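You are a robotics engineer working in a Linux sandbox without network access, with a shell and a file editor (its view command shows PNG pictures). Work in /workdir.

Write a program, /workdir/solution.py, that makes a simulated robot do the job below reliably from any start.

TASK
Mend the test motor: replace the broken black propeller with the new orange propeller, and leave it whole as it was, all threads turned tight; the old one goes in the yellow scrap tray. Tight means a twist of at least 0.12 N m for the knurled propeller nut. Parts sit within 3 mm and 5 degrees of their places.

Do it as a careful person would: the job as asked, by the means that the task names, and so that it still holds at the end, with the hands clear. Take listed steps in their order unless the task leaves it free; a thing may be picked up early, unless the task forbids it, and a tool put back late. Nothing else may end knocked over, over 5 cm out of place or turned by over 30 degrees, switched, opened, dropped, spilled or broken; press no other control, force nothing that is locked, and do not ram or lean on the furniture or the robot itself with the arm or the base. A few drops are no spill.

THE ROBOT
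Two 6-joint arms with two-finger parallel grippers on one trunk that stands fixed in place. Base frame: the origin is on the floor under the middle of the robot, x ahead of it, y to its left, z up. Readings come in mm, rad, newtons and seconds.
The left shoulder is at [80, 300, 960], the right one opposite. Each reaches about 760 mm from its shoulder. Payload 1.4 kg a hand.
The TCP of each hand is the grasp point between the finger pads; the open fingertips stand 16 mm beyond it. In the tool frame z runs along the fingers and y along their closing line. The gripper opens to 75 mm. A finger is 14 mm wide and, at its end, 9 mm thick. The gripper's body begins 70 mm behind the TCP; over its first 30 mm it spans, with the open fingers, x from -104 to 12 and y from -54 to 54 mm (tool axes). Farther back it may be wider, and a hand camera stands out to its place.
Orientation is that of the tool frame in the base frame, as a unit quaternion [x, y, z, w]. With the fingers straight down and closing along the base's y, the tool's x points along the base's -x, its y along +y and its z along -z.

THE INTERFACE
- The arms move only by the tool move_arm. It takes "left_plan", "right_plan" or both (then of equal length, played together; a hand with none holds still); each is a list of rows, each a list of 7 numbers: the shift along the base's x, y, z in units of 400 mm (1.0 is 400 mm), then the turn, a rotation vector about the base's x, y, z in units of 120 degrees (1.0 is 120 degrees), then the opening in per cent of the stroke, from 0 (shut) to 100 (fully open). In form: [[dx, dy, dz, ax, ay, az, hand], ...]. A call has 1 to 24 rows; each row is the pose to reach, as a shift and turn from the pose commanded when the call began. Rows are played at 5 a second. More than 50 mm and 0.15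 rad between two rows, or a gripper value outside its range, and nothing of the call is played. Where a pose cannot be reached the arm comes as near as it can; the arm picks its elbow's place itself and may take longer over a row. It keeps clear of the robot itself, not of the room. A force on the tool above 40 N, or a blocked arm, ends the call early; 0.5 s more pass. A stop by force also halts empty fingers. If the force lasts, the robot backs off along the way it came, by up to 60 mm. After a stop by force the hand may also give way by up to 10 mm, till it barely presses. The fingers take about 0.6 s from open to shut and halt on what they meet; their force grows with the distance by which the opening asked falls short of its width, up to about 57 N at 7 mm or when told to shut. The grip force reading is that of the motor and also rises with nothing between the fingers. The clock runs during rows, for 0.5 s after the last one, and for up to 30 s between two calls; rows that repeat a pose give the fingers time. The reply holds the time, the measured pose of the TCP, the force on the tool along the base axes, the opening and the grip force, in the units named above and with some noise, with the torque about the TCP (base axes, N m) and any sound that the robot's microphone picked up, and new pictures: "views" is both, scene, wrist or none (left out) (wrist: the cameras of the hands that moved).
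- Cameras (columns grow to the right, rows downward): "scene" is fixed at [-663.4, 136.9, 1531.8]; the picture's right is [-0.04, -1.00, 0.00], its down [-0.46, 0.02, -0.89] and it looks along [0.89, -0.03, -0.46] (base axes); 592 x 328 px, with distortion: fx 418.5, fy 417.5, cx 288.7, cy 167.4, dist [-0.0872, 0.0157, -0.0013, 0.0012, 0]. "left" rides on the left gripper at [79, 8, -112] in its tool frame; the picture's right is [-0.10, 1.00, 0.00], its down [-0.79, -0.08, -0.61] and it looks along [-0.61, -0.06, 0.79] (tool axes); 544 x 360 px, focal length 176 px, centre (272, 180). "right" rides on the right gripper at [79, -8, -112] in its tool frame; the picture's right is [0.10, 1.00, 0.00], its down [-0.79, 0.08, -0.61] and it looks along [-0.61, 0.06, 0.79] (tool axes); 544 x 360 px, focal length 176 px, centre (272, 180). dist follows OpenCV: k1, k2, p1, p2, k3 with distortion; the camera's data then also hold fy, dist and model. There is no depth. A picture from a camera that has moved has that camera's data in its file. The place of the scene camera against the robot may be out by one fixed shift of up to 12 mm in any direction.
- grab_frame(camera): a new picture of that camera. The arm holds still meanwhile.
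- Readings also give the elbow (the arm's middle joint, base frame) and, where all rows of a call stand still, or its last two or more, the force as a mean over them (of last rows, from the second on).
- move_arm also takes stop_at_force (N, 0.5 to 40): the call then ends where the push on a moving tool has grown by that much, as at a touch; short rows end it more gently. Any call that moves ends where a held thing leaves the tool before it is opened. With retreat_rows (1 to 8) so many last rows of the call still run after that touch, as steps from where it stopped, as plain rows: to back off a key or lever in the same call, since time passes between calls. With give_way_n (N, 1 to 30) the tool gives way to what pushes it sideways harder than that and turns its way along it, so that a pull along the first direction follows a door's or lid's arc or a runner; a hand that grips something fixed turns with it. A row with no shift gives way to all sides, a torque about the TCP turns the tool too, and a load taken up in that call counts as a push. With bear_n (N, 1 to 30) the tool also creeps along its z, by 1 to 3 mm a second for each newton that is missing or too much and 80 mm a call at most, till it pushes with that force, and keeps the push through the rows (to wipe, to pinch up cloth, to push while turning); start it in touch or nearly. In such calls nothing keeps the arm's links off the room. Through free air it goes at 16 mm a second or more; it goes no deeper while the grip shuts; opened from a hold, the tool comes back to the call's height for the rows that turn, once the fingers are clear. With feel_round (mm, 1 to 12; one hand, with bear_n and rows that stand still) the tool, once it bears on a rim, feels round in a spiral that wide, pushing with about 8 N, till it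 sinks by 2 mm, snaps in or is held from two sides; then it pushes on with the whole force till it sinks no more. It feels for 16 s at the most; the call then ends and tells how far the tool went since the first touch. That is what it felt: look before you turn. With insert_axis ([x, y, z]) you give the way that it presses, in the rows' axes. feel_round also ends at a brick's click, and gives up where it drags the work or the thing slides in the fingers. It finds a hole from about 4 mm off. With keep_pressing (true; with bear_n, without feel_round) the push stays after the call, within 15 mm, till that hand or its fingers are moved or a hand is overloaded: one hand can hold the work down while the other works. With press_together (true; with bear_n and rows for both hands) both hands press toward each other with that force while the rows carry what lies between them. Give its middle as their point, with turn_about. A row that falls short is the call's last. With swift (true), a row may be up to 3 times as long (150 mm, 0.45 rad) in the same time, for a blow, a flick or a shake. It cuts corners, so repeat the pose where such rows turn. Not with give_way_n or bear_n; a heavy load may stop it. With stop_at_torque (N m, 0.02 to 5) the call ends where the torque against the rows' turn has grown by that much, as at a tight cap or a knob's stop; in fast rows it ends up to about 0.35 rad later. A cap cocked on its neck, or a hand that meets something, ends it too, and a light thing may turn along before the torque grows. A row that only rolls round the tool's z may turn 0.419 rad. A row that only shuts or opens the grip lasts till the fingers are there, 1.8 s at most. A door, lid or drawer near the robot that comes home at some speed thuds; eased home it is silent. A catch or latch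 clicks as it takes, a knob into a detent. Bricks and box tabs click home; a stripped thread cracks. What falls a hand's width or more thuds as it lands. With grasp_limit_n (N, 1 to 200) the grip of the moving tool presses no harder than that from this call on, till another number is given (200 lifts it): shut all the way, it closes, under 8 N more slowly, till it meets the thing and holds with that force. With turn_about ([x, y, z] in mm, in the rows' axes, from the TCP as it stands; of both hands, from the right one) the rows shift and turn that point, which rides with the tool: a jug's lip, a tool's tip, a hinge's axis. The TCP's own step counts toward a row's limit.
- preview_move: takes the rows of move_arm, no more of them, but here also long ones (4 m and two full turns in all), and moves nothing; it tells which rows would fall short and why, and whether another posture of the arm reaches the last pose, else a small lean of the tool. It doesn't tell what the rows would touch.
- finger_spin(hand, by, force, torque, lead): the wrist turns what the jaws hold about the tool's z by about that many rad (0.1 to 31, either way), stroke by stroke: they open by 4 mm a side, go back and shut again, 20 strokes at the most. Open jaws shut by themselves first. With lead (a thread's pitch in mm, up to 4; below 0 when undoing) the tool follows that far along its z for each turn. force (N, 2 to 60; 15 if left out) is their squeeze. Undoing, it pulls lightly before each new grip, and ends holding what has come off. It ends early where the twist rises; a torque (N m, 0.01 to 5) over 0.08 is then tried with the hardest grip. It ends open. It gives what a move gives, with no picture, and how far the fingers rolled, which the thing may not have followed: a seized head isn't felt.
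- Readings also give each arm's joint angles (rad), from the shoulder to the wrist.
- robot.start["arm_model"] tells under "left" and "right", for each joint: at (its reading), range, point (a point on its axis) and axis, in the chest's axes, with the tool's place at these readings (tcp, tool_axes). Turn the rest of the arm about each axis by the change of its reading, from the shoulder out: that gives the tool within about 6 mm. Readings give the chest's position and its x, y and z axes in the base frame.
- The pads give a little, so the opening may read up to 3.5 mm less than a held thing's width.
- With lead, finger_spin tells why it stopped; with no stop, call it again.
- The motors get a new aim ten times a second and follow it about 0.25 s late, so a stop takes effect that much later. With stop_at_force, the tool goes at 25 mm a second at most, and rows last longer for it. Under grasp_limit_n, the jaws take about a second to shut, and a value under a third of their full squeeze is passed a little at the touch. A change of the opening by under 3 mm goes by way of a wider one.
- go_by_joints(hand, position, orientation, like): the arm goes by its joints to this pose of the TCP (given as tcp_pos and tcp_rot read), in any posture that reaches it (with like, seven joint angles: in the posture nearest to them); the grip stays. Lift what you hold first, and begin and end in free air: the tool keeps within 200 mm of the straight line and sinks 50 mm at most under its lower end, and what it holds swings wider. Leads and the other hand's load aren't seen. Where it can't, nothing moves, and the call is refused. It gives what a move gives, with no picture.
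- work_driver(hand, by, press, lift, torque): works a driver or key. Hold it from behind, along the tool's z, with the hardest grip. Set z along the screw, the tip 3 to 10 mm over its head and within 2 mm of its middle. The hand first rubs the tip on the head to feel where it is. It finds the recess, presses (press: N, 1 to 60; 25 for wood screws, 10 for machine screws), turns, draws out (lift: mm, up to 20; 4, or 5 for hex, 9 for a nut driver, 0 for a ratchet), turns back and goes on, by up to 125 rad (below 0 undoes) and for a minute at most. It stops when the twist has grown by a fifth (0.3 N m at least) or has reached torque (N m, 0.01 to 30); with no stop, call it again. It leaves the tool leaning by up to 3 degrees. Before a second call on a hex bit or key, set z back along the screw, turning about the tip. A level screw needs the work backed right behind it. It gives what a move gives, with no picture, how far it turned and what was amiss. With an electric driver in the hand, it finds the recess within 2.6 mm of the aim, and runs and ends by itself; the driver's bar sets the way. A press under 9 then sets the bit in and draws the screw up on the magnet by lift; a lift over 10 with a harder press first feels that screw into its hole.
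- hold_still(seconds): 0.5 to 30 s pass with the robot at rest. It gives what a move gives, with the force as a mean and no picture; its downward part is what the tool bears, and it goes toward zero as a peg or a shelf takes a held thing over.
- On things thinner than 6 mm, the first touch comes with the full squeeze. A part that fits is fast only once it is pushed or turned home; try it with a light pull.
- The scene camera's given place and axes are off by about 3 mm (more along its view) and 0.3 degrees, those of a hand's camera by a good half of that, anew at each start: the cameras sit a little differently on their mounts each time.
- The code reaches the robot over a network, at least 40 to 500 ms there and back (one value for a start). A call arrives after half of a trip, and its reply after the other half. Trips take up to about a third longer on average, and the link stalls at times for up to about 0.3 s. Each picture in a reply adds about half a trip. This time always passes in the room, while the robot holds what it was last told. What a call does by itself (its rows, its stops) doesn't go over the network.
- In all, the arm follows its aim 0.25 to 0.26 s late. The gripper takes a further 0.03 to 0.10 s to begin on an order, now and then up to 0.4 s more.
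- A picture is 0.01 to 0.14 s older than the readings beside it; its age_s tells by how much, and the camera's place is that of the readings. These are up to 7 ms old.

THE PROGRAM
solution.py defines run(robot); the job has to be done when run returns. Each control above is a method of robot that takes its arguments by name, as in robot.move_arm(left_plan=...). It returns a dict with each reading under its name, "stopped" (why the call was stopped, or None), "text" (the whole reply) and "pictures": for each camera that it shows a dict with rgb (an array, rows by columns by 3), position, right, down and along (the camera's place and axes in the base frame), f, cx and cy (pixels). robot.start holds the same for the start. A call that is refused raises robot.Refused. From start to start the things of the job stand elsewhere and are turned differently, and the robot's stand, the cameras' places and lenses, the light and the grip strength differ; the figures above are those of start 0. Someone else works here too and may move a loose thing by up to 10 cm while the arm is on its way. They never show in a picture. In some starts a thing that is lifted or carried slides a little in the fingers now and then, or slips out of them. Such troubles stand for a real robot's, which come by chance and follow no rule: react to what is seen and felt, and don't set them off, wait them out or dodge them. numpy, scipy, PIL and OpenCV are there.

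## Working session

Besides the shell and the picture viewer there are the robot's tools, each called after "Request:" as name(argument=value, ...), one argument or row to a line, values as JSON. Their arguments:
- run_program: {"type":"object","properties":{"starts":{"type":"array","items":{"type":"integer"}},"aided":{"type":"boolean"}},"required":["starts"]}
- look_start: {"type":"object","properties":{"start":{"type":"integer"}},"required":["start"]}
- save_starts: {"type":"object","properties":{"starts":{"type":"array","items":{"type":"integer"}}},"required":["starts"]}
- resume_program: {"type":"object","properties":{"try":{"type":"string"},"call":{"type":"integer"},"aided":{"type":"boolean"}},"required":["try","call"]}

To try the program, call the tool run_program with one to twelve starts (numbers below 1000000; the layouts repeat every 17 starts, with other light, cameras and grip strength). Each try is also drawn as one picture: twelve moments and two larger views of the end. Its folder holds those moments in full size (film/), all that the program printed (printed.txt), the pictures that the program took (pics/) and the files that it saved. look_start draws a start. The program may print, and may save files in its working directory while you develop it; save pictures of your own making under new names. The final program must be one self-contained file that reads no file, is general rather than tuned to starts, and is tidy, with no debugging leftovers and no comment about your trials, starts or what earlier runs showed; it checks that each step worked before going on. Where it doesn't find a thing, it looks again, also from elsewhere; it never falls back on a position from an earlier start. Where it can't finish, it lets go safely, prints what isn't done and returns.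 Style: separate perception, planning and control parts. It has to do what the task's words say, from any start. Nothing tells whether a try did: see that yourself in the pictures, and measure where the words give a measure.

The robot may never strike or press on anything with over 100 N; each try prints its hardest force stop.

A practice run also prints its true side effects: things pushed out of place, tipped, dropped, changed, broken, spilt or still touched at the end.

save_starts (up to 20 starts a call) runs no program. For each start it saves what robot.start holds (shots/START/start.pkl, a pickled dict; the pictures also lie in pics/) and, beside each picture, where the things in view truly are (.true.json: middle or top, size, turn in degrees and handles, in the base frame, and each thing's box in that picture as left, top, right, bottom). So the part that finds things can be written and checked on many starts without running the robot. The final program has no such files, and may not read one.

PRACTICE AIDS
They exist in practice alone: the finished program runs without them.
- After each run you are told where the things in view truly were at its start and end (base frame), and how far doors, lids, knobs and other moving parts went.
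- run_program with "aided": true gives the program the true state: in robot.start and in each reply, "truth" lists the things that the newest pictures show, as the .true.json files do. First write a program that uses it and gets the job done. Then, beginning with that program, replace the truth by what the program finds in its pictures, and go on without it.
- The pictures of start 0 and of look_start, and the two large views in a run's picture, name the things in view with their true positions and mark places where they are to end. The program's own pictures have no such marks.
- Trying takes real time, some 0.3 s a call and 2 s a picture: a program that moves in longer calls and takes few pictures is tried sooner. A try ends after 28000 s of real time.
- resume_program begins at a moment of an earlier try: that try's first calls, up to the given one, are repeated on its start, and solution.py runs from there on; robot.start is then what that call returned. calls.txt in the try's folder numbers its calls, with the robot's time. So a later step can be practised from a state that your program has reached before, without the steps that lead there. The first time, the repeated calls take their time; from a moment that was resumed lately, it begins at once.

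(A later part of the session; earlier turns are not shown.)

```bash
cd /workdir; cat src/d_planning.py src/e_control.py
```

```text
# =============================================================================
# Planning
# =============================================================================

# A way to take hold of a part. With a `square` grip it can go straight onto the shaft.
# A grip with a `shift` only serves to slide the part that far along the table.
Grip = namedtuple("Grip", "tool opening width square shift", defaults=(False, None))

PAD = np.array([0.0, 0.0, 10.0])
STROKE = 1.6


def hover(tool, height):
    """A pose on the way to or from a grip: straight above it at first, then back along the fingers."""
    return raised(tool, min(height, 22)) @ pose(-UP * max(height - 22, 0))


def pinch(point, line, pitch):
    """The tool's pose for closing the pads along a line through a point, swung about it from the steepest."""
    fingers = unit(line * line[2] - UP)
    return pose(point, np.c_[np.cross(line, fingers), line, fingers] @ turn([0, pitch, 0])) @ pose(-PAD)


def held_at(tool, part, place):
    """A part's pose in the tool's frame, its top toward the wrist if it has no top of its own."""
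    return part.facing(inverse(tool) @ place, -UP)


def on_shaft(place):
    return norm(place[:2, 3]) < 4 and place[2, 3] > 90


def on_holder(place):
    return abs(place[2, 3] - HOLDER_HEIGHT) < 9 and tilt(place) < 0.15


def in_tray(place, tray):
    points = carry(inverse(tray) @ place, OLD.points)
    return (np.abs(points) < [126, 50, 45]).all() and points[:, 2].mean() < 25


class Planner:
    """Chooses grips, viewpoints and places to set things down, for one arm."""

    def __init__(self, arm, table, places):
        self.arm, self.places, self.table, self.holder = arm, places, table, None
        self.failed = []
        self.room = CELL * cv2.distanceTransform(table.astype(np.uint8), cv2.DIST_L2, 5)

    @cached_property
    def unknown(self):
        """How deep each cell lies in what is neither bare table nor one of the job's things."""
        unknown = ~self.table
        for place, shape in [(np.eye(4), STAND)] + [(place, part.shape) for part, place in self.places.items()]:
            unknown &= footprint(place, shape, len(GRID)) > 45
        return CELL * cv2.distanceTransform(unknown.astype(np.uint8), cv2.DIST_L2, 5)

    @cached_property
    def margin(self):
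        """How far each cell lies from the table's edge and from other people's things."""
        return CELL * cv2.distanceTransform((self.unknown < 8).astype(np.uint8), cv2.DIST_L2, 5)

    def known(self, place):
        return self.unknown[cells_of(place[:3, 3])] < 10

    def overhang(self, tool, opening):
        """How far the low parts of the hand reach over what is not known."""
        hand = carry(tool, hand_points(opening))
        return self.unknown[cells_of(hand[hand[:, 2] < 110])].max(initial=0)

    def yaw(self, place=(0, 0, 0)):
        """The heading of the arm's plane through a place."""
        return heading(self.arm.outward(place))

    def obstacles(self, but):
        things = [(np.eye(4), [BASE] + STAND[2:]), (self.arm.calibration.trunk, ROBOT_FRONT)]
        if self.holder is not None:
            things.append((self.holder, HOLDER))
        return things + [(place, TRAY_WALLS if part is TRAY else part.shape)
                         for part, place in self.places.items() if part is not but]

    def clearance(self, tool, opening, part):
        """How near the hand comes to anything but `part` on its way to a pose."""
        hand = hand_points(opening)
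        points = np.concatenate([carry(hover(tool, height), hand) for height in (0, 15, 35, 60, 90, 120)])
        return min(gap(points, place, shape) for place, shape in self.obstacles(part))

    def reach(self, tool, point):
        """The pose leaned about a point of the tool until it is in easy reach, and a cost; or None."""
        joints = self.arm.solve(hover(tool, 40), margin=0.05)
        if joints is None:
            return None, np.inf
        axes = self.arm.calibration.tool(joints)[:3, :3]
        leaned = pose(carry(tool, point) - axes @ point, axes)
        cost = 60 * angle_between(tool, leaned) + 12 * max(0, 1.1 - joints[2]) + abs(joints[5]) ** 2
        return leaned, cost

    # ---- grips

    def grips(self, part, place):
        """Grips on a part, before reach and clearance are looked at, each with a cost."""
        upright, lying = tilt(place) < (0.07 if part.period else 0.3), tilt(place) > 0.75
        frame = level(place[:3, 3], heading(place[:, 0])) if upright else place
        body = carry(frame, UP * min(part.hold - PAD[2], part.middle[2] if lying else np.inf))
        if part.period:
            lines = [] if lying or on_holder(place) else [frame[:3, 1]]
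        elif upright:
            lines = [turn(UP * (self.yaw(body) + yaw))[:, 1] for yaw in np.radians(np.arange(0, 180, 15))]
        else:
            lines = [unit(np.cross(UP, frame[:3, 2]))]
        spans = [(line, part.width) for line in lines]
        if lying and part.thickness:
            spans.append((frame[:3, 2], part.thickness))
        pitches = [0] if on_shaft(place) else [0, -0.25, -0.45, 0.3, 0.6, 0.8]
        for (line, width), sign, pitch, play in product(spans, (1, -1), pitches, (19, 10)):
            square = upright and not pitch
            cost = 19 - play + 40 * (not square) + 20 * abs(pitch)
            yield Grip(pinch(body, sign * line, pitch), width + play, width, square), cost
        if part.period and not lying and not on_shaft(place):
            for side, station, sign, pitch in product((0, np.pi), (48, 34, 66), (1, -1), (0, -0.25, 0.25, 0.5)):
                blade = frame @ level(0, side) @ pose([station, 0, BLADE_HEIGHT], turn([BLADE_PITCH, 0, 0]))
                if blade[2, 3] > 13:
                    cost = 30 + abs(station - 48) + 25 * abs(pitch)
                    yield Grip(pinch(blade[:3, 3], sign * blade[:3, 1], pitch), 42, 19.5), cost

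    def shoves(self, part, place):
        """Ways to slide a part to where it has more room, each with a cost.

        A propeller is pinched by a blade and dragged; the nut or the cone is pushed with the shut fingers.
        """
        points, middle, things = carry(place, part.points), carry(place, part.middle), self.obstacles(part)
        for yaw, length in product(np.radians(np.arange(0, 360, 30)), (35, 70)):
            way = turn(UP * yaw)[:, 0]
            swept = np.concatenate([points + share * length * way for share in (0.1, 0.25, 0.5, 0.75, 1)])
            if (any(gap(swept, *thing) < min(gap(points, *thing), 3) - 2 for thing in things)
                    or self.margin[cells_of(middle + length * way)] < 40):
                continue
            cost = 2 * (70 - min(70, *(gap(middle + length * way, *thing) for thing in things)))
            if part.period:
                starts = [(carry(place, [station, 0, BLADE_HEIGHT]), unit(np.cross(UP, place[:3, 0])), 36)
                          for station in (-82, -62, 62, 82) if station > part.points[:, 0].min() + 8]
            else:
                behind = middle - way * (((middle - points) @ way).max() + 12)
                starts = [(behind, line, 0) for line in (way, np.cross(UP, way))]
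            for (point, line, opening), sign, pitch in product(starts, (1, -1), (0, -0.3, 0.3, 0.6)):
                tool = pinch(np.r_[point[:2], max(point[2] - 4, FINGERTIP - PAD[2])], sign * line, pitch)
                yield Grip(tool, opening, 0, False, way * (length + 8 * (not opening))), cost + 20 * abs(pitch)

    def choose(self, part, place, options):
        """The best of some grips, brought into reach and clear of the ground; or None."""
        floor = min(carry(place, part.points)[:, 2].min(), 5) if not on_shaft(place) else place[2, 3]
        chosen, least = None, np.inf
        for grip, cost in sorted(options, key=lambda option: option[1]):
            tool, strain = self.reach(grip.tool, PAD) if cost < least else (None, np.inf)
            if cost + strain >= least:
                continue
            hand = carry(tool, hand_points(grip.opening))
            over_base = (np.abs(hand[:, :2]) < BASE.points[:, :2].max(0) + 2).all(1)
            lift = max(0, (np.maximum(floor, BASE_HEIGHT * over_base) + 1 - hand[:, 2]).max())
            tool, skew = raised(tool, lift), norm(np.cross(tool[:3, 1], grip.tool[:3, 1]))
            square = grip.square and angle_between(tool, grip.tool) < 0.02
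            clearance = self.clearance(tool, grip.opening, part)
            if grip.shift is not None:
                ends = [pose(share * grip.shift) @ tool for share in (0.5, 1)]
                clearance = min(clearance, *(self.clearance(end, grip.opening, part) for end in ends))
                strain += self.reach(ends[-1], PAD)[1] + 0.4 * self.overhang(ends[-1], grip.opening)
            cost += (strain + 4 * lift + 30 * (square != grip.square) + 600 * max(0, skew - 0.13)
                     + 3 * max(0, 12 - clearance) + 0.4 * self.overhang(tool, grip.opening)
                     + 40 * sum(norm((tool - failed)[:3, 3]) < 8 and angle_between(tool, failed) < 0.2
                                for failed in self.failed))
            if tilt(place) > 0.75 and grip.shift is None:
                rest = self.righted(part, held_at(tool, part, place), grip.opening)
                cost += 150 * max(0, tilt(rest) - part.rights + 0.4)
            if cost < least and clearance > 0 and lift < 5:
                chosen, least = grip._replace(tool=tool, square=square), cost
        return chosen

    def grip(self, part, place):
        return self.choose(part, place, self.grips(part, place))

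    def shove(self, part, place):
        return self.choose(part, place, self.shoves(part, place))

    # ---- places

    def righted(self, part, hold, opening):
        """The most upright pose in which a part held at `hold` can be set on the table."""
        fingers, hand = hold[2, :3], hand_points(opening)
        for angle in np.arange(0, np.arccos(np.clip(-fingers[2], -1, 1)) + 0.04, 0.04):
            rest = part.resting(turn(angle * unit(np.cross(UP, fingers))))
            if carry(rest @ inverse(hold), hand[hand[:, 2] < -10])[:, 2].min() > 3:
                break
        return rest

    def spot(self, part, hold, opening):
        """Where on the bare table to set down a part that the hand holds at `hold`, or None.

        It is to stand there so that it can be gripped squarely. What lay on its side
        and cannot be righted from this hold is laid down so that it can be from the next.
        """
        rest = self.righted(part, hold, opening)
        lying = tilt(rest) > part.rights
        if lying:
            rest = part.resting(turn(unit(rotvec(rest[:3, :3])) * part.topple))
        cells = GRID[::6, ::6][(self.room[::6, ::6] > 25) & (norm(GRID[::6, ::6]) < 230)]
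        away, options = cells - self.arm.shoulder[:2], []
        for yaw in np.radians(np.arange(0, 360, 15)):
            outline = cells_of(cells[:, None] + carry(level(0, yaw) @ rest, part.points[::3])[:, :2])
            room, margin = self.room[outline].min(1), self.margin[outline].min(1)
            wrist = np.abs(wrap(heading(np.cross(level(0, yaw)[:3, :3] @ (rest @ inverse(hold))[:3, 1], UP))
                                - heading(away.T)))
            costs = (0.4 * norm(cells) - np.minimum(room, 50) - 0.7 * np.minimum(margin, 100)
                     + np.maximum(np.abs(norm(away) - 340) - 60, 0) + 5 * wrist ** 2)
            fit = (room > 10) & (wrist < (np.pi if tilt(rest) > 0.1 else 2))
            options += [(cost, *cell, yaw) for cost, cell in zip(costs[fit], cells[fit])]
        for _, x, y, yaw in sorted(options):
            place = level([x, y, 0], yaw) @ rest
            tool = place @ inverse(hold)
            if (self.overhang(tool, opening) < 15
                    and min(gap(carry(place, part.points), *thing) for thing in self.obstacles(part)) > 25
                    and self.arm.solve(hover(tool, 40), lean=0, margin=0.05) is not None
                    and self.clearance(tool, opening, part) > 12):
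                grip = self.grip(part, place if lying else level([x, y, 0], yaw))
                if grip and lying:
                    if tilt(self.righted(part, held_at(grip.tool, part, place), grip.opening)) < part.rights - 0.05:
                        return place
                elif grip and grip.square:
                    return place
        return None

    def over_tray(self, hold, opening):
        """The tool's pose for leaving the old propeller in the tray, as low as may be; or None."""
        chosen, least = None, np.inf
        for along, yaw, roll in product((-20, 0, 20), (0, np.pi), (0, -0.3, 0.3, -0.55, 0.55)):
            place = self.places[TRAY] @ level([along, 0, 0], yaw) @ pose([-11, 0, 0], turn([roll, 0, 0]))
            tool, cost = self.reach(place @ inverse(hold), hold[:3, 3])
            cost = 0.3 * cost + 20 * abs(roll) + 0.1 * abs(along)
            if cost >= least:
                continue
            points = np.r_[carry(tool @ hold, OLD.points), carry(tool, hand_points(opening))]
            tool = raised(tool, TRAY_FLOOR + 2 - points[:, 2].min())
            while cost + (tool @ hold)[2, 3] < min(least, 100):
                if self.clearance(tool, opening, OLD) > 6:
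                    chosen, least = tool, cost + (tool @ hold)[2, 3]
                tool = raised(tool, 3)
        return chosen

    def mounting_yaw(self, part, hold, yaws, former=None):
        """Of the yaws that a held part may have on the shaft, one that is easy for the arm and near its `former`."""
        def cost(yaw):
            strain = self.reach(level(UP * part.seat, yaw) @ inverse(hold), PAD)[1]
            return strain if former is None else strain + 6 * abs(wrap(yaw - former))
        return min(yaws, key=cost)

    def viewpoints(self, place):
        """Poses from which the hand's camera sees all round a place, the nearest first."""
        outward, poses = self.arm.outward(place), []
        for back, side in ((0, -1.2), (0, 1.2), (0, 0), (100, 0), (100, 1.4), (100, -1.4)):
            point = np.r_[place[:2], 190 + 0.2 * back] - back * outward
            if 200 < norm((point - self.arm.shoulder)[:2]) < 520:
                poses.append(grasp(point, heading(outward) + side))
        return poses


# =============================================================================
# Control
# =============================================================================

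class Trouble(Exception):
    """A step of the job could not be done."""


class Arm:
    """Moves one arm in the calibrated frame, making up for the friction of its joints.

    A joint comes to rest short of its aim by `band` on the side it came from, and
    off by a slowly changing `bias`; both are learned from the moves in free air.
    """

    STIFFNESS = np.array([80, 80, 80, 10, 10, 10.0])
    BACKLASH = np.array([0.002, 0, 0, 0, 0, 0])
    ROW_SHIFT, ROW_TURN, MOST_ROWS = 48.0, 0.145, 24

    def __init__(self, robot, side):
        self.robot, self.side = robot, side
        self.chain = Chain(robot.start, side)
        picture = robot.start["pictures"][side]
        given = inverse(self.chain.pose(self.chain.home)) @ camera_pose(picture)
        self.mount = measure_mount(picture, given, side, robot.start[side + "_opening"])
        self.calibration = Calibration(self.chain, self.mount)
        self.aim, self.bias, self.lean = self.chain.home, np.zeros(6), np.zeros(6)
        self.motors, self.slack = self.chain.home, np.zeros(6)
        self.band = np.array([6, 12, 11, 7, 6, 7]) * 1e-3
        self.stroke, self.sounds = 100.0, ""
        self.read(robot.start)

    # ---- readings

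    def read(self, reply):
        """Take in a reply; the rounded joint angles are sharpened by the TCP's reading."""
        self.reply = reply
        self.sounds += str(reply.get("heard", ""))
        motors = np.array(reply[self.side + "_joint angles"])[Chain.JOINTS]
        tool, jacobian = self.chain.motion(motors)
        shift, miss = jacobian[:3], reply[self.side + "_tcp_pos"] - tool[:3, 3]
        motors += shift.T @ np.linalg.solve(shift @ shift.T + 200 ** 2 * np.eye(3), miss)
        self.slack = np.clip(self.slack + motors - self.motors, -self.BACKLASH, self.BACKLASH)
        self.motors = motors

    @property
    def joints(self):
        return self.motors - self.slack

    @property
    def tool(self):
        return self.calibration.tool(self.joints)

    @property
    def opening(self):
        return self.reply[self.side + "_opening"]

    @property
    def twist(self):
        """The torque that the tool bears about the vertical, in N m."""
        return self.reply[self.side + "_moment"][2]

    @property
    def shoulder(self):
        return carry(self.calibration.base, self.chain.points[0])

    def outward(self, place):
        """The level direction from the shoulder to a place."""
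        return unit((np.asarray(place) - self.shoulder) * [1, 1, 0])

    def leaned(self, tool, angle):
        """A tool pose with the fingers swung away from the shoulder."""
        return pose(tool[:3, 3], turn(np.cross(self.outward(tool[:3, 3]), UP) * angle) @ tool[:3, :3])

    def solve(self, goal, near=None, lean=0.9, margin=0.025):
        """The joint readings for a pose, leaned by as little as it takes and `lean` at most, or None."""
        near, angle = self.chain.home if near is None else near, 0.0
        while angle <= lean:
            joints = self.calibration.joints(self.leaned(goal, angle), near)
            lack = 0.2 if joints is None else margin - self.chain.margin(joints)
            if lack <= 0:
                return joints
            angle += np.clip(0.4 * lack, 0.003, 0.08)
            near = near if joints is None or lack > 1 else joints
        return None

    def posture(self, goal, near=None):
        """Like `solve`, for a pose that has to be in reach."""
        joints = self.solve(goal, near)
        if joints is None:
            raise Trouble("a pose is out of reach")
        return joints

    # ---- commands

    def send(self, aims, **options):
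        """Play a list of joint aims, in as many rows and calls as they need."""
        frames, postures = [self.chain.pose(self.aim)], [self.aim]
        for aim in aims:
            aim = np.clip(aim, self.chain.limits[:, 0] + 0.005, self.chain.limits[:, 1] - 0.005)
            step, last = twist(inverse(frames[-1]) @ self.chain.pose(aim)), postures[-1]
            count = int(max(norm(step[:3]) / self.ROW_SHIFT, norm(step[3:]) / self.ROW_TURN) * 1.02) + 1
            for share in np.arange(1, count + 1) / count:
                postures.append(last + share * (aim - last))
                frames.append(self.chain.pose(postures[-1]))
        for first in range(0, len(frames) - 1, self.MOST_ROWS):
            origin, *batch = frames[first:first + self.MOST_ROWS + 1]
            rows = [[*(frame - origin)[:3, 3] / 400,
                     *rotvec(frame[:3, :3] @ origin[:3, :3].T) / np.radians(120), self.stroke]
                    for frame in batch]
            try:
                self.read(self.robot.move_arm(**{self.side + "_plan": np.array(rows).tolist()}, **options))
            except self.robot.Refused as refusal:
                raise Trouble(f"a move was refused ({refusal})") from None
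            self.aim = postures[first + len(batch)]
            if self.reply["stopped"]:
                self.aim, self.lean = self.joints + self.bias, np.zeros(6)
                raise Trouble(f"the arm was stopped ({self.reply['stopped']})")

    def follow(self, path, free=True, load=np.zeros(6)):
        """Pass through a list of joint readings; `load` is a joint torque to add on top."""
        aims, last = [], self.joints
        for joints in path:
            moving = np.abs(joints - last) > 0.0007
            self.lean = np.where(moving, np.sign(joints - last), self.lean)
            last = np.where(moving, joints, last)
            aims.append(joints + self.bias + self.band * self.lean + load / self.STIFFNESS)
        before = self.joints
        self.send(aims + aims[-1:])
        swept = np.ptp([before, *path], axis=0) > 0.01
        self.slack = np.where(swept, self.BACKLASH * self.lean, self.slack)
        if free:
            short = np.clip(path[-1] - self.joints, -0.015, 0.015)
            self.bias = self.bias + 0.35 * short
            learn = 0.15 * (np.abs(self.joints - before) > 0.003)
            self.band = np.clip(self.band + learn * short * self.lean, 0.002, 0.025)

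    def trace(self, course, count):
        """Joint readings along a course, a function from 0..1 to poses, easing in and out."""
        shares = np.arange(1, count + 1) / count
        if count > 2:
            shares = np.r_[shares[0] / 2, shares[:-1], 1 - shares[0] / 3, 1]
        path = [self.joints]
        for share in shares:
            path.append(self.posture(course(share), path[-1]))
        return path[1:]

    def move(self, goal, step=25.0, **options):
        """Go straight to a pose, by `step` a row."""
        start = self.tool
        count = int(max(norm((goal - start)[:3, 3]) / step, angle_between(start, goal) / 0.13)) + 1
        self.follow(self.trace(lambda share: between(start, goal, share), count), **options)

    def screw(self, start, angle, rise, **options):
        """From the pose `start`, turn about the shaft while rising. Gives the pose aimed at."""
        def course(share):
            return level(UP * rise * share, angle * share) @ start
        self.follow(self.trace(course, int(abs(angle) / 0.13) + 1), **options)
        return course(1)

    def swing(self, joints, pace=0.1):
        """Go to a posture by the joints."""
        start = self.joints
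        count = int(np.max(np.abs(joints - start) * [1, 1, 1, 0.7, 0.7, 0.7]) / pace) + 1
        shares = np.r_[0.4, np.arange(1, count), count - 0.3, count] / count
        self.follow([start + share * (joints - start) for share in shares])

    def settle(self, goal, point=(0, 0, 0), across=0.5, along=1.2, askew=0.02, tries=25):
        """Bring a point that rides with the tool to where it is at `goal`, with the lightest joints that can."""
        axes = self.calibration.tool(self.posture(goal, self.joints))[:3, :3]
        limits, bias = np.array([across, across, along, askew, askew, askew]), self.bias
        for _ in range(tries):
            if np.abs(self.bias - bias).max() > 0.025:
                self.bias = bias
                self.relax()
                break
            tool = self.tool
            miss = np.r_[carry(goal, point) - carry(tool, point), rotvec(axes @ tool[:3, :3].T)] / limits
            if max(norm(miss[:2]), abs(miss[2]), norm(miss[3:])) < 1 and not self.lean[1]:
                return True
            slopes = self.calibration.slopes(self.joints)[:, :6]
            slopes[:3] += np.cross(slopes[3:].T, carry(tool, point)).T
            slopes /= limits[:, None]
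            for movers in ([3, 4, 5], [0, 3, 4, 5], [2, 3, 4, 5], [0, 2, 3, 4, 5], [0, 1, 2, 3, 4, 5]):
                joints = self.joints.copy()
                joints[movers] += np.linalg.lstsq(slopes[:, movers], miss, rcond=None)[0]
                if norm(miss - slopes @ (joints - self.joints)) < 0.8 and self.chain.margin(joints) > 0.01:
                    break
            self.lean = np.zeros(6)
            self.follow([joints])
        return False

    def torques(self, force=(0, 0, 0), moment=(0, 0, 0)):
        """The joint torques with which the tool exerts a force (N) and a moment (N m)."""
        jacobian = self.chain.motion(self.joints + self.calibration.offsets)[1]
        axes = self.calibration.base[:3, :3].T
        return jacobian[:3].T @ axes @ force / 1000 + jacobian[3:].T @ axes @ moment

    def heard(self, sound):
        """Whether a sound was picked up since the last asking."""
        sounds, self.sounds = self.sounds, ""
        return sound in sounds

    def relax(self):
        """Stop pushing on anything."""
        self.lean = np.zeros(6)
        self.follow([self.joints], free=False)

    def open(self, width):
        self.stroke = min(100.0, 100 * width / FULL_OPENING)
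        self.send([self.aim] * 2)

    def shut(self, force):
        self.stroke = 0.0
        self.send([self.aim] * 2, grasp_limit_n=force)

    def snapshot(self):
        """A picture from the hand, at rest."""
        self.send([self.aim], views="wrist")
        view = View(self.reply["pictures"][self.side], self.tool @ self.mount)
        view.hide_hand(self.tool, self.side, self.opening)
        return view
```

```bash
cd /workdir; cat src/f_job.py
```

```text
# =============================================================================
# The job
# =============================================================================

class Hand:
    """The working arm's skills, and what it knows of where the parts are."""

    TRAVEL_HEIGHT = 182.0

    def __init__(self, arm):
        self.arm, self.planner = arm, None
        self.places = {part: level(UP * part.seat) for part in (NUT, CONE)}
        self.held = self.hold = self.grip = None
        self.lost, self.first_views = set(), []

    # ---- seeing

    def shapes(self, but=None):
        """The parts at their places, as things that hide others."""
        if self.held:
            self.places[self.held] = self.arm.tool @ self.hold
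        return [piece for part, place in self.places.items() if part not in (but, TRAY, *self.lost)
                for piece in placed(place, plain(part.shape))]

    def look(self):
        """Take a picture, and correct the calibration by it if the stand is in sight."""
        arm = self.arm
        view, doubt = arm.snapshot(), arm.calibration.doubt(arm.joints)
        shape = STAND + self.shapes()
        if CONE not in (self.held, *self.lost) and on_shaft(self.places[CONE]):
            shape += placed(self.places[CONE], CONE.shape)
        match = view.fit(np.eye(4), shape, doubt)
        if match.score < 0.7:
            match = best([match, view.fit(np.eye(4), shape, 4 * doubt, view.slide(np.eye(4), shape, 25), (8, 5, 3, 2))])
        view.shows_stand = match.score > 0.6 and match.count > 30
        if view.shows_stand:
            arm.calibration.add(arm.joints, view.camera, match)
            view.camera = arm.tool @ arm.mount
        return view

    def sees(self, view, part):
        """Whether a part is about where it was; its place is brought up to date."""
        place = self.places[part]
        if on_shaft(place):
            doubt = spread(0.3, 0.3, 2, 0.01, 0.01, 0.1)
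        else:
            doubt = in_own_axes(place, spread(6, 6, 3 if part.period else 0.5, 0.02, 0.02, 0.1))
        match = recognise(view, part, place, doubt)
        if match.score > 0.55:
            self.places[part] = level(place[:3, 3], heading(match.pose[:, 0])) if on_shaft(place) else match.pose
        return match.score > 0.55

    def sees_seated(self, part):
        """Whether a new picture shows a part at its height on the shaft."""
        place = level(UP * part.seat, heading(self.places[part][:, 0]))
        match = recognise(self.look(), part, place, spread(0.3, 0.3, 3, 0.01, 0.01, 0.1))
        return match.score > 0.5 and match.pose[2, 3] < part.seat + 3.5

    def locate(self, views, part):
        """What some views tell of a part: its pose or None, and the places that are worth a closer look.

        What looks like the nut or the cone but was there while they were on the motor is something else.
        """
        others = STAND[1:] + self.shapes(part)
        if part is NUT:
            others += placed(self.places[TRAY], TRAY.shape) + placed(self.planner.holder, HOLDER)
        sure, hints = [], []
        for match in search(views, part, others):
            if not part.period and overlap(self.first_views, part, match.pose) > 0.25:
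                continue
            plausible = part not in self.places or self.planner.known(match.pose)
            if match.score > (0.65 if plausible else 0.8):
                sure.append(match)
            elif plausible:
                hints.append(match.pose[:3, 3])
        if part in self.places and part is not TRAY:
            sure += [match for match in [find_on_shaft(views, part)] if match.score > 0.5]
        return best(sure).pose, hints

    def seek(self, part, views=()):
        """Look round for a part until two pictures agree on where it is."""
        self.lost.add(part)
        last = self.places.get(part, np.eye(4))[:3, 3]
        centres = [last] * int(norm(last[:2]) > 40) + [np.zeros(3), [0, -200, 0], [0, 170, 0]]
        viewpoints = [viewpoint for centre in centres for viewpoint in self.planner.viewpoints(centre)[:4]]
        views, inspected = list(views), [centres[0]]
        while True:
            place, hints = self.locate(views, part) if len(views) > 1 else (None, [])
            if place is not None:
                break
            if hints and min(norm((hints[0] - np.array(inspected))[:, :2])) > 40 and len(inspected) < 4:
                inspected.append(hints[0])
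                viewpoints = self.planner.viewpoints(hints[0])[:3] + viewpoints
            if not viewpoints:
                raise Trouble(f"the {part.name} is nowhere to be seen")
            self.travel(viewpoints.pop(0))
            if not self.held and self.arm.stroke < 100:
                self.arm.open(FULL_OPENING)
            views = views[-5:] + [self.look()]
        if on_shaft(place):
            height = np.clip(place[2, 3], NUT.seat, THREAD_TOP) if part is NUT else part.seat
            place = level(UP * height, heading(place[:, 0]))
        elif part is NEW and on_holder(place) and (part not in self.places or norm((place[:3, 3] - last)[:2]) > 10):
            self.planner.holder = level([*place[:2, 3], 0], heading(place[:, 0]))
        self.places[part] = place
        self.lost.remove(part)

    def has_moved(self, view):
        """Whether a part has left its place on the table; if so it is found again."""
        for part, place in self.places.items():
            if part not in (self.held, OLD) and not on_shaft(place) and view.lacks(part, place, STAND + self.shapes(part)):
                self.seek(part, [view])
                return True
        return False

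    def holds(self, play=4.0):
        """Whether the fingers stand as far apart as the part is wide; the pads give by about 1 mm."""
        return self.held is not None and abs(self.arm.opening - self.grip.width + 1) < play

    def check_hold(self):
        if not self.holds():
            raise Trouble(f"the {self.held.name} is not between the fingers")

    def measure_hold(self):
        """See how the held part lies in the fingers."""
        view = self.look()
        self.check_hold()
        if self.held.period:
            doubt = spread(2, 0.5, 1.5, 0.015, 0.04, 0.03)
        else:
            doubt = spread(2, 0.5, 0.5, 0.015, 0.02, 0.015)
        match = view.fit(self.arm.tool @ self.hold, self.held.shape, doubt, None, (8, 5, 3, 2, 2))
        if match.score > 0.4:
            self.hold = inverse(self.arm.tool) @ match.pose
        return view

    @property
    def height(self):
        """Of the held part's underside."""
        return (self.arm.tool @ self.hold)[2, 3]

    # ---- moving things

    def travel(self, goal):
        """Go to a pose, over the top of everything unless it is close by."""
        arm = self.arm
        if norm((goal - arm.tool)[:2, 3]) > 25 or angle_between(goal, arm.tool) > 0.3:
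            if arm.tool[2, 3] < self.TRAVEL_HEIGHT - 10:
                arm.move(raised(arm.tool, self.TRAVEL_HEIGHT - arm.tool[2, 3]))
            arm.swing(arm.posture(raised(goal, max(0, self.TRAVEL_HEIGHT - goal[2, 3]))))
        if norm((goal - arm.tool)[:3, 3]) > 5:
            arm.move(goal)

    def approach(self, part, grip, higher):
        """Bring the open fingers to a grip. Tells whether they are there and nothing has moved meanwhile."""
        first, tool = self.places[part], grip.tool
        for height in (45, 18):
            self.travel(hover(tool, height))
            self.arm.open(grip.opening)
            view = self.look()
            if self.has_moved(view):
                return False
            if not self.sees(view, part) and not on_shaft(first):
                self.seek(part, [view])
                return False
            place = self.places[part]
            if norm((place - first)[:3, 3]) > 12:
                return False
            axis = 0 if part.period else 2
            turned = wrap(heading(place[:, axis]) - heading(first[:, axis])) if abs(first[2, axis]) < 0.7 else 0
            tool = level(carry(place, part.middle), turned) @ pose(-carry(first, part.middle)) @ grip.tool
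        self.arm.move(raised(tool, higher + 3), 6)
        self.arm.settle(raised(tool, higher), PAD, *((0.8, 1.2) if grip.square else (2, 2)))
        if norm(carry(self.arm.tool, PAD) - carry(raised(tool, higher), PAD)) > 4:
            self.planner.failed.append(grip.tool)
            self.arm.move(hover(tool, 45), 6)
            return False
        return True

    def take_hold(self, part, grip):
        """Shut the fingers on a part."""
        self.arm.shut(part.squeeze)
        place = self.places[part]
        if grip.square:
            place = level(place[:3, 3], heading(-self.arm.tool[:, 0] if part is NUT else place[:, 0]))
        self.held, self.grip, self.hold = part, grip, held_at(self.arm.tool, part, place)
        self.hold[1, 3] *= not grip.square

    def lift(self):
        """Draw the held part straight up and clear of what it stood on."""
        start, before = self.arm.tool, self.height
        rise = max(SHAFT_TOP + 15 - before, 12) if on_shaft(start @ self.hold) else 22
        self.arm.move(raised(start, rise), 3, free=False)
        if self.height < before + rise - 10:
            self.let_go()
            raise Trouble("a part does not come off")
        self.arm.move(hover(start, max(rise + 5, 45)), 10)
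        self.measure_hold()

    def shove(self, part):
        """Slide a part out of a place where it cannot be gripped, and see where it has got to."""
        arm, grip = self.arm, self.planner.shove(part, self.places[part])
        if grip is None:
            self.lost.add(part)
            raise Trouble(f"there is no way to get at the {part.name}")
        if self.approach(part, grip, 0):
            self.planner.failed.append(grip.tool)
            self.lost.add(part)
            tool = raised(arm.tool, -5 if grip.opening else 0)
            arm.move(tool, 2, free=False)
            arm.shut(8)
            arm.move(pose(grip.shift) @ tool, 4, free=False)
            arm.open(grip.opening)
            arm.move(hover(arm.tool, 45), 8, free=False)
            self.places[part] = pose(grip.shift) @ self.places[part]
            self.seek(part, [self.look()])

    def pick_up(self, part):
        higher, misses = 0.0, 0
        for _ in range(8):
            place = self.places[part]
            loose = not on_shaft(place) and not on_holder(place)
            grip = None if loose and misses >= 2 else self.planner.grip(part, place)
            if grip is None and not loose:
                break
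            if grip is None:
                self.shove(part)
                higher, misses = 0.0, 0
            elif self.approach(part, grip, higher):
                self.take_hold(part, grip)
                if self.holds(2.2):
                    self.lift()
                    return
                higher, misses = higher + (1.5 if self.arm.opening > grip.width else -1.0), misses + 1
                self.held = None
                self.arm.open(grip.opening)
                if not on_shaft(place):
                    self.planner.failed.append(grip.tool)
        self.lost.add(part)
        raise Trouble(f"the {part.name} cannot be got hold of")

    def let_go(self):
        if self.held:
            self.places[self.held], self.held = self.arm.tool @ self.hold, None
        self.arm.relax()
        self.arm.open(self.grip.opening)

    def put_down(self):
        """Set the held part on a free spot of the table."""
        part = self.held
        for _ in range(3):
            place = self.planner.spot(part, self.hold, self.grip.opening)
            if place is None:
                raise Trouble(f"there is no room for the {part.name}")
            self.travel(hover(place @ inverse(self.hold), 35))
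            if not self.has_moved(self.measure_hold()):
                break
        tool = place @ inverse(self.hold)
        tool = raised(tool, max(0, -carry(tool, hand_points(self.grip.width))[:, 2].min()))
        self.travel(hover(tool, 22))
        self.arm.move(raised(tool, 6), 6)
        self.arm.move(raised(tool, -4), 2, free=False)
        self.check_hold()
        self.let_go()
        self.arm.move(tool @ pose(-22 * UP), 8)
        self.arm.move(raised(tool @ pose(-35 * UP), 10))
        self.places[part] = level([*self.places[part][:2, 3], 0], heading(self.places[part][:, 0]))
        view = self.look()
        if tilt(place) > 0.3 or not self.sees(view, part):
            self.seek(part, [view])

    def fetch(self, part):
        """Pick a part up squarely, by way of the table if the first grip cannot be square."""
        for _ in range(4):
            self.pick_up(part)
            if self.grip.square:
                return
            self.put_down()
        raise Trouble(f"the {part.name} cannot be gripped squarely")

    # ---- work on the shaft

    def aim_at_shaft(self, place):
        """Hold the part at a place just over the shaft. Gives the tool's pose."""
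        if self.height > place[2, 3] + 9 or norm(self.arm.tool[:2, 3]) > 20:
            self.travel(raised(place, SHAFT_TOP + 20 - place[2, 3]) @ inverse(self.hold))
            self.measure_hold()
            self.arm.move(raised(place, 3) @ inverse(self.hold), 6)
        if not self.measure_hold().shows_stand:
            raise Trouble("the motor is not in sight")
        tool = place @ inverse(self.hold)
        self.arm.settle(tool, self.hold[:3, 3], along=1.8)
        return tool

    def push_down(self, tool, height):
        """From a pose over the shaft, aim the held part's underside at a height."""
        self.arm.move(raised(tool, height - (tool @ self.hold)[2, 3]), 2, free=False)
        self.check_hold()

    def thread_on(self, yaw, rim):
        """Lower the held part until its hole is well past a rim on the shaft. Gives the pose it started from."""
        for offset in ((0, 0), (0, 0), (1.2, 0), (-1.2, 0), (0, 1.2), (0, -1.2), (0, 0), (2.4, 0), (-2.4, 0),
                       (1.2, 1.2), (-1.2, -1.2), (1.2, -1.2), (-1.2, 1.2)):
            tool = self.aim_at_shaft(level(UP * (rim + 4), yaw) @ pose([*offset, 0]))
            self.push_down(tool, rim - 7)
            if self.height < rim - 3:
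                self.push_down(tool, rim - 14)
                if self.height < rim - 7:
                    return tool
            elif not self.held.period:
                self.hold = self.hold @ pose(UP * (rim - self.height))
            self.arm.move(raised(tool, rim + 7 - (tool @ self.hold)[2, 3]), 3, free=False)
        raise Trouble(f"the {self.held.name} does not go onto the shaft")

    def regrip_nut(self, yaw, squeeze=NUT.squeeze):
        """Take hold of the nut on the shaft with the hand at a yaw. Gives the tool's pose."""
        arm = self.arm
        tool = grasp(UP * (self.places[NUT][2, 3] + NUT.hold), yaw)
        if norm((tool - arm.tool)[:3, 3]) > 10:
            self.travel(raised(tool, 25))
            arm.open(NUT.width + 19)
            self.look()
            arm.move(raised(tool, 3), 6)
        else:
            now = self.planner.yaw() + wrap(heading(-arm.tool[:, 0]) - self.planner.yaw())
            arm.screw(grasp(tool[:3, 3], now), yaw - now, 0)
        self.look()
        arm.settle(tool, PAD, across=1.2, along=1.5)
        self.grip = Grip(tool, NUT.width + 19, NUT.width, True)
        arm.shut(squeeze)
        self.held, self.hold = NUT, inverse(arm.tool) @ level(UP * self.places[NUT][2, 3], yaw)
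        self.check_hold()
        return tool

    def release_nut(self, height):
        self.let_go()
        self.places[NUT] = level(UP * height)

    def recover(self):
        """After a mishap, get the hand empty and clear, and find the part that it held."""
        arm, part = self.arm, self.held
        if self.holds():
            self.lift()
            self.put_down()
        elif part:
            self.let_go()
            self.lost.add(part)
        if arm.tool[2, 3] < self.TRAVEL_HEIGHT:
            arm.move(hover(arm.tool, 40), 5, free=False)
        for part in list(self.lost):
            self.seek(part)

    def withdraw(self):
        """Take the open hand up and back, well clear of the work."""
        arm = self.arm
        if self.held:
            self.let_go()
        if arm.tool[2, 3] < self.TRAVEL_HEIGHT:
            arm.move(raised(arm.tool, self.TRAVEL_HEIGHT + 15 - arm.tool[2, 3]), 10, free=False)
        arm.open(FULL_OPENING)
        rest = arm.calibration.trunk @ pose([-50, 0, 110]) @ arm.chain.pose(arm.chain.home)
        arm.swing(arm.posture(rest))


class Job:
    """The steps of the job. Each can be begun again from wherever a mishap has left the parts."""

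    ATTEMPTS = 4
    TIGHT = 0.22

    def __init__(self, robot):
        self.arms = [Arm(robot, side) for side in ("left", "right")]
        self.hand = self.blade_yaw = None

    def steps(self):
        return [("find the motor, the tray and the new propeller", self.survey),
                ("take off the nose cone", self.take_off_cone),
                ("take off the nut", self.take_off_nut),
                ("put the old propeller in the tray", self.scrap_old),
                ("fit the new propeller", self.fit_new),
                ("put the nut on and tighten it", self.fit_nut),
                ("put the nose cone back", self.fit_cone)]

    def attempt(self, step):
        """Carry out a step, beginning again after a mishap. Tells whether it is done."""
        for mishaps in range(self.ATTEMPTS):
            try:
                if mishaps and self.hand and self.hand.planner:
                    self.hand.recover()
                step()
                return True
            except Trouble as trouble:
                print(f"Mishap: {trouble}.")
        return False

    def finish(self):
        """Set down what may still be held and take the hand away."""
        for step in (self.hand.recover, self.hand.withdraw) if self.hand else ():
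            try:
                step()
            except Trouble as trouble:
                print(f"Mishap: {trouble}.")

    def find_motor(self):
        """Look over the table with both hands. Gives the stand's pose in the base frame."""
        rests = [raised(arm.chain.pose(arm.chain.home), 60) for arm in self.arms]
        for arm, rest in zip(self.arms, rests):
            arm.calibration = Calibration(arm.chain, arm.mount)
            arm.swing(arm.posture(rest))
        for inward, distance in ((0.52, 350), (0.15, 350), (0.8, 350), (0.52, 260)):
            for arm, rest, sign in zip(self.arms, rests, (-1, 1)):
                place = np.r_[arm.shoulder[:2], 1010] + turn(UP * sign * inward) @ [distance, 0, 0]
                arm.swing(arm.posture(arm.leaned(grasp(place, sign * inward), 0.44)))
                match = find_stand(arm.snapshot())
                arm.swing(arm.posture(rest))
                if match.score > 0.7:
                    return match.pose
        raise Trouble("the motor is nowhere to be seen")

    def survey(self):
        stand = self.find_motor()
        arm = min(self.arms, key=lambda arm: norm(arm.shoulder - stand[:3, 3]))
        outward = arm.outward(stand[:3, 3])
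        arm.swing(arm.posture(arm.leaned(grasp(stand[:3, 3] + UP * 250 - 70 * outward, heading(outward)), 0.3)))
        view = arm.snapshot()
        match = find_stand(view)
        if match.score < 0.7:
            raise Trouble("the motor is not where it was seen")
        arm.calibration = Calibration(arm.chain, arm.mount, match.pose)
        arm.calibration.add(arm.joints, view.camera, match)
        hand = self.hand = Hand(arm)
        sights = [(view, arm.joints)]
        for side in (-1.2, 1.2, 0):
            arm.swing(arm.posture(grasp(UP * 192, heading(arm.outward(np.zeros(3))) + side)))
            sights.append((hand.look(), arm.joints))
        for view, joints in sights:
            view.camera = arm.calibration.tool(joints) @ arm.mount
        views = hand.first_views = [view for view, _ in sights]
        old = find_on_shaft(views, OLD)
        if old.score < 0.5:
            raise Trouble("the old propeller is not on the motor")
        self.blade_yaw = heading(old.pose[:, 0])
        hand.places[OLD] = level(UP * OLD.seat, self.blade_yaw)
        hand.planner = Planner(arm, bare_table(views), hand.places)
        hand.seek(NEW, views)
        hand.seek(TRAY, views)

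    def take_off_cone(self):
        if on_shaft(self.hand.places[CONE]):
            self.hand.pick_up(CONE)
            self.hand.put_down()

    def take_off_nut(self):
        hand, arm = self.hand, self.hand.arm
        if not on_shaft(hand.places[NUT]):
            return
        rise = THREAD_PITCH * STROKE / np.pi
        for stroke in range(24):
            tool = hand.regrip_nut(hand.planner.yaw() - STROKE, NUT.squeeze if stroke else 60)
            height = hand.places[NUT][2, 3]
            if stroke or height < THREAD_TOP - 2:
                height += rise
                arm.screw(tool, 2 * STROKE, rise, free=False)
            before = hand.height
            arm.move(raised(arm.tool, 6), 3, free=False)
            if hand.height > before + 2.5:
                hand.lift()
                hand.put_down()
                return
            hand.release_nut(height)
        raise Trouble("the nut does not come off")

    def scrap_old(self):
        hand, arm = self.hand, self.hand.arm
        if in_tray(hand.places[OLD], hand.places[TRAY]):
            return
        hand.pick_up(OLD)
        opening = hand.grip.width + 15
        for height in (80, 45):
            tool = hand.planner.over_tray(hand.hold, opening)
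            if tool is None:
                raise Trouble("the tray is out of reach")
            hand.travel(raised(tool, height))
            view = hand.measure_hold()
            if not hand.sees(view, TRAY):
                hand.seek(TRAY, [view])
        tool = hand.planner.over_tray(hand.hold, opening)
        hand.travel(raised(tool, 40))
        arm.move(raised(tool, 10), 10)
        arm.move(tool, 3, free=False)
        hand.grip = hand.grip._replace(opening=opening)
        hand.let_go()
        arm.move(hover(tool, 70), 12)
        place = hand.places[OLD]
        hand.places[OLD] = level([*place[:2, 3], TRAY_FLOOR], heading(place[:, 0]))
        view = hand.look()
        hand.sees(view, TRAY)
        if not hand.sees(view, OLD):
            hand.seek(OLD, [view])
        if not in_tray(hand.places[OLD], hand.places[TRAY]):
            raise Trouble("the old propeller is not in the tray")

    def fit_new(self):
        hand = self.hand
        if not (on_shaft(hand.places[NEW]) and hand.sees_seated(NEW)):
            hand.fetch(NEW)
            yaw = hand.planner.mounting_yaw(NEW, hand.hold, self.blade_yaw + np.array([0, np.pi]))
            hand.push_down(hand.thread_on(yaw, SHAFT_TOP), NEW.seat - 5)
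            hand.let_go()
            hand.places[NEW] = level(UP * NEW.seat, yaw)
            hand.arm.move(raised(hand.arm.tool, 40), 10)
            if not hand.sees_seated(NEW):
                raise Trouble("the new propeller is not on its seat")

    def fit_nut(self):
        hand = self.hand
        if not on_shaft(hand.places[NUT]):
            hand.fetch(NUT)
            hand.thread_on(hand.planner.yaw() + STROKE, SHAFT_TOP)
            hand.release_nut(THREAD_TOP)
        self.tighten_nut()
        hand.arm.move(raised(hand.arm.tool, 30), 10)
        if hand.places[NUT][2, 3] > NUT.seat + 3:
            self.take_off_nut()
            raise Trouble("the nut bound before it was down")
        if not hand.sees_seated(NUT):
            raise Trouble("the nut is not down on the propeller")

    def tighten_nut(self):
        """Turn the nut down until the twist is twice read `TIGHT` over that of free turning."""
        hand, arm = self.hand, self.hand.arm
        twists = [0.04]
        for _ in range(20):
            tool = hand.regrip_nut(hand.planner.yaw() + STROKE)
            height, idle = hand.places[NUT][2, 3], np.median(twists[:12])
            count = 3 if height > NUT.seat + 2 else 14
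            for _ in range(count):
                drop = THREAD_PITCH * STROKE / np.pi / count
                tool = arm.screw(tool, -2 * STROKE / count, -drop, free=False, load=arm.torques(-3 * UP))
                height = max(height - drop, NUT.seat)
                twists.append(arm.twist)
                if sum(twist > idle + self.TIGHT for twist in twists[-5:]) >= 2:
                    hand.release_nut(height)
                    return
            hand.release_nut(height)
        raise Trouble("the nut does not get tight")

    def fit_cone(self):
        hand, arm = self.hand, self.hand.arm
        hand.fetch(CONE)
        yaw = hand.planner.mounting_yaw(CONE, hand.hold, np.radians(np.arange(-180, 180, 15)), 0.0)
        arm.heard("snap")
        tool = hand.thread_on(yaw, NUT_TOP)
        for depth in (8, 13, 19, 26):
            hand.push_down(tool, CONE.seat - depth)
            if arm.heard("snap"):
                break
        else:
            raise Trouble("the nose cone does not snap home")
        hand.let_go()
        hand.places[CONE] = level(UP * CONE.seat, yaw)
        arm.move(raised(arm.tool, 45), 10)
        if not hand.sees_seated(CONE):
            raise Trouble("the nose cone is not on its seat")


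def run(robot):
    job = Job(robot)
    steps = job.steps()
    while steps and job.attempt(steps[0][1]):
        steps.pop(0)
    job.finish()
    for name, _ in steps:
        print(f"Not done: {name}.")
    if not steps:
        print("The motor is mended.")
```

```bash
cd /workdir; cat dev/build.sh dev/main.py dev/o.sh dev/x1.py; ls runs | tail -15; df -h /workdir | tail -1
```

```text
# usage: build.sh final|dev
cd /workdir
if [ "$1" = final ]; then cat src/[a-z]_*.py > solution.py; else printf "import sys; sys.path.insert(0,'/workdir/dev')\nfrom main import run\n" > solution.py; fi
wc -l solution.py
"""dev driver: traces the job, saves it after each step, and resumes from a saved state"""
from core import *
import core,contextlib,os,traceback,io,time
from lib import Log
PARTS={p.name:p for p in(CONE,NUT,OLD,NEW,TRAY)}
def f1(x): return '['+' '.join('%.1f'%v for v in x)+']'
def ps(T): return 'None' if T is None else f1(T[:3,3])+' y%.0f t%.1f'%(np.degrees(heading(T[:,0])),np.degrees(tilt(T) if tilt(T)<2.2 else np.pi-tilt(T)))
class P(pickle.Pickler):
    def persistent_id(s,o):
        if isinstance(o,Part): return o.name
        if isinstance(o,Log): return 'robot'
        if isinstance(o,dict) and 'pictures' in o: return 'reply'
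def unpickle(path,robot):
    class U(pickle.Unpickler):
        def persistent_load(s,k): return robot if k=='robot' else robot.start if k=='reply' else PARTS[k]
    return U(open(path,'rb')).load()
def key(r): return '%.1f_%.1f_%.1f'%(r['t'],r['left_tcp_pos'][0],r['right_tcp_pos'][0])
G={}
def say(*a): print('%4d %4.0f'%(G['base']+G['robot'].n,G['robot'].last['t']),*a,flush=True)
def save(tag):
    with open('ck_%s.pkl'%key(G['robot'].last),'wb') as f: P(f).dump((G['job'],G['step'],G['base']+G['robot'].n,G.get('S')))
    say('SAVED',tag)
NAMES={'red nose cone':CONE,'knurled propeller nut':NUT,'broken black propeller':OLD,'orange propeller':NEW}
def truth(part):
    for t in G['robot'].last.get('truth') or []:
        if NAMES.get(t['name']) is part and 'centre' in t and G.get('S') is not None:
            c=carry(G['S'],t['centre'])-part.middle;return ' TRUE %s y%.0f t%d'%(f1(c),t['yaw']+np.degrees(heading(G['S'][:,0])),t['tilt'])
    return ''
def slim(v): return dict(rgb=v.rgb,camera=v.camera,f=v.focal,c=v.centre,hidden=v.hidden,stand=v.shows_stand)
def wrapm(cls,name,after,before=None):
    f=getattr(cls,name)
    def g(s,*a,**k):
        n=G['robot'].n;b=before(s,*a,**k) if before else None;r=f(s,*a,**k);after(s,r,G['robot'].n-n,b,*a,**k);return r
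    setattr(cls,name,g)
def trace():
    if G.get('traced'): return
    G['traced']=1
    def sent(s,r,n,b,*a,**k):
        h=[l for l in s.reply['text'].split('\n') if l.startswith('heard')]
        if h: say(' ',*h)
    wrapm(Arm,'send',sent)
    wrapm(Arm,'settle',lambda s,r,n,b,*a,**k:(not r or n>9) and say('  settle',r,n))
    wrapm(Arm,'screw',lambda s,r,n,b,*a,**k:s.stroke==0 and say('  screw %.2f M %.2f lag %.0f z %.1f op %.1f'%(a[1],s.twist,(s.aim-s.joints)[5]*1e3,s.tool[2,3],s.opening),s.reply[s.side+'_contact_force']))
    wrapm(Hand,'look',lambda s,r,n,b:r.shows_stand or say('  (no stand)'))
    wrapm(Hand,'sees',lambda s,r,n,b,v,p:say(' sees' if r else ' MISSES',p.name,ps(s.places[p]),truth(p)))
    wrapm(Hand,'seek',lambda s,r,n,b,p,*a:say(' FOUND',p.name,ps(s.places[p]),truth(p),G.get('n'),G.get('last')),lambda s,p,*a:G.update(n=0))
    wrapm(Hand,'measure_hold',lambda s,r,n,b:say(' hold',f1(s.hold[:3,3]),'d',f1(twist(inverse(b)@s.hold)*[1,1,1,57,57,57]),'at',ps(s.arm.tool@s.hold),truth(s.held)),lambda s:s.hold)
    wrapm(Hand,'take_hold',lambda s,r,n,b,p,g:say(' took',p.name,ps(s.arm.tool),'square' if g.square else 'askew','op',s.arm.opening))
    wrapm(Hand,'push_down',lambda s,r,n,b,t,h:say(' push',h,'->',ps(s.arm.tool@s.hold),s.arm.reply[s.arm.side+'_contact_force']))
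    wrapm(Hand,'aim_at_shaft',lambda s,r,n,b,p:say(' aimed',f1(p[:3,3]),ps(s.arm.tool@s.hold)))
    wrapm(Hand,'sees_seated',lambda s,r,n,b,p:say(' seated' if r else ' NOT SEATED',p.name,truth(p)))
    
    S=core.search
    def search(views,part,others):
        M=S(views,part,others);m=best(M)
        if G['step'] or G.get('dump'):
            with open('search_%d.pkl'%(G['base']+G['robot'].n),'wb') as f: pickle.dump((part.name,[slim(v) for v in views],truth(part),G['job'].hand.places.get(part),[Piece(*p) for p in others] and [tuple(p) for p in others]),f)
        G['n']=G.get('n',0)+1;G['last']='%d views %.2f'%(len(views),m.score);return M
    core.search=search
    wrapm(Planner,'shove',lambda s,r,n,b,p,*a:say(' shove',p.name,r and ps(r.tool)+f1(r.shift)))
    wrapm(Planner,'spot',lambda s,r,n,b,p,*a:say(' spot',p.name,ps(r)))
def drive(robot,stop=99,patch=None):
  with open('out.txt','w') as f, contextlib.redirect_stdout(f):
    start=robot.start;robot=Log(robot);G.update(robot=robot,base=0,step=0,S=None);trace()
    ck=glob.glob('/workdir/runs/*/ck_%s.pkl'%key(start)) if start['t']>0 else []
    if ck: job,G['step'],G['base'],G['S']=unpickle(sorted(ck)[0],robot)
    else:
        job=Job(robot);T={t['name']:t for t in start.get('truth') or []}
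        if 'red nose cone' in T: G['S']=inverse(level([*T['red nose cone']['centre'][:2],740],np.radians(T['red nose cone']['yaw']+90)))
    G['job']=job
    if patch and patch(job): return
    steps=job.steps()
    try:
        while G['step']<min(stop,len(steps)):
            name,step=steps[G['step']];say('STEP',G['step'],name)
            if not job.attempt(step): say('FAILED');break
            G['step']+=1
        if stop>=99: job.finish()
    except Exception: say(traceback.format_exc());return
    say('END')
def run(robot): drive(robot)
# usage: o.sh RUN [pattern]
grep -E "${2:-.}" /workdir/runs/$1/out.txt | cut -c1-220 | sed 's/  */ /g; s/\.0\b//g; s/-0\b/0/g; s/ propeller//; s/nose cone/cone/'
from main import *
def lose(job,part):
    hand=job.hand;say('DROP',part.name,ps(hand.arm.tool@hand.hold));hand.let_go();hand.lost.add(part)
    for _ in range(2):
        try: hand.recover();return True
        except Trouble as e: say(e,truth(part))
def lay_nut(job,rng,faces):
    hand=job.hand;P=hand.planner;g0=Planner.grips
    Planner.grips=lambda s,p,pl:((g,c) for g,c in g0(s,p,pl) if tilt(g.tool)<np.pi-0.75)
    hand.pick_up(NUT);Planner.grips=g0
    for _ in range(2000):
        pt=np.r_[rng.uniform(-60,130),rng.uniform(-170,130),13.5];t=pinch(pt,turn(UP*rng.uniform(-3.2,3.2))[:,0],-0.62)
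        if P.room[cells_of(pt)]>15 and P.clearance(t,42,NUT)>5 and P.overhang(t,42)<10 and hand.arm.solve(hover(t,40),lean=0) is not None: break
    hand.travel(hover(t,35));hand.arm.move(t,5);hand.arm.settle(t,PAD,2,1)
    if faces: Planner.grips=lambda s,p,pl:((g,c) for g,c in g0(s,p,pl) if tilt(pl)<0.7 or g.width==12)
    ok=lose(job,NUT) and job.attempt(lambda:hand.fetch(NUT));Planner.grips=g0
    if ok: hand.put_down()
    return ok
def drop_prop(job,rng,part,c):
    hand=job.hand;P=hand.planner;arm=hand.arm
    if not job.attempt(lambda:hand.pick_up(part)): return False
    for _ in range(2000):
        p=level(c*[1,1,0]+rng.normal(size=3)*[45,45,0]+UP*rng.uniform(140,160),rng.uniform(-3,3))@pose(0,turn([rng.uniform(-.6,.6),0,0]));t=p@inverse(hand.hold)
        if p[0,3]>-20 and p[0,3]<150 and norm(p[:2,3])>15 and arm.solve(hover(t,40),lean=0) is not None and P.clearance(t,50,part)>10: break
    hand.travel(t);return lose(job,part)
def make(mode):
  def patch(job):
    G['dump']=1;rng=np.random.default_rng(int(G['robot'].start['left_tcp_pos'][0]*10))
    for step in (job.survey,job.take_off_cone,job.take_off_nut):
        if not job.attempt(step): return True
    hand=job.hand;G['step']=3
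    if mode=='nut':
        for k in range(5):
            if not lay_nut(job,rng,k%2==0): say('FAILED');return True
            if k>1 and 't18' in truth(NUT) or 't179' in truth(NUT): break
    else:
        for c in ([30,40,0],[20,120,0]):
            if not drop_prop(job,rng,OLD,np.array(c)): say('FAILED');return True
        if not job.attempt(job.scrap_old): say('FAILED');return True
        G['step']=4
        for c in (hand.planner.holder[:3,3],[20,0,0],[30,-60,0],[20,0,0]):
            if not drop_prop(job,rng,NEW,np.array(c)): say('FAILED');return True
  return patch
031_start61
032_start62
033_start62
033_start63
033_start64
033_start65
033_start76
033_start77
034_start79
034_start80
034_start85
035_start102
035_start87
035_start88
035_start90
/dev/vda        252G  3.8G   78G   5% /
```

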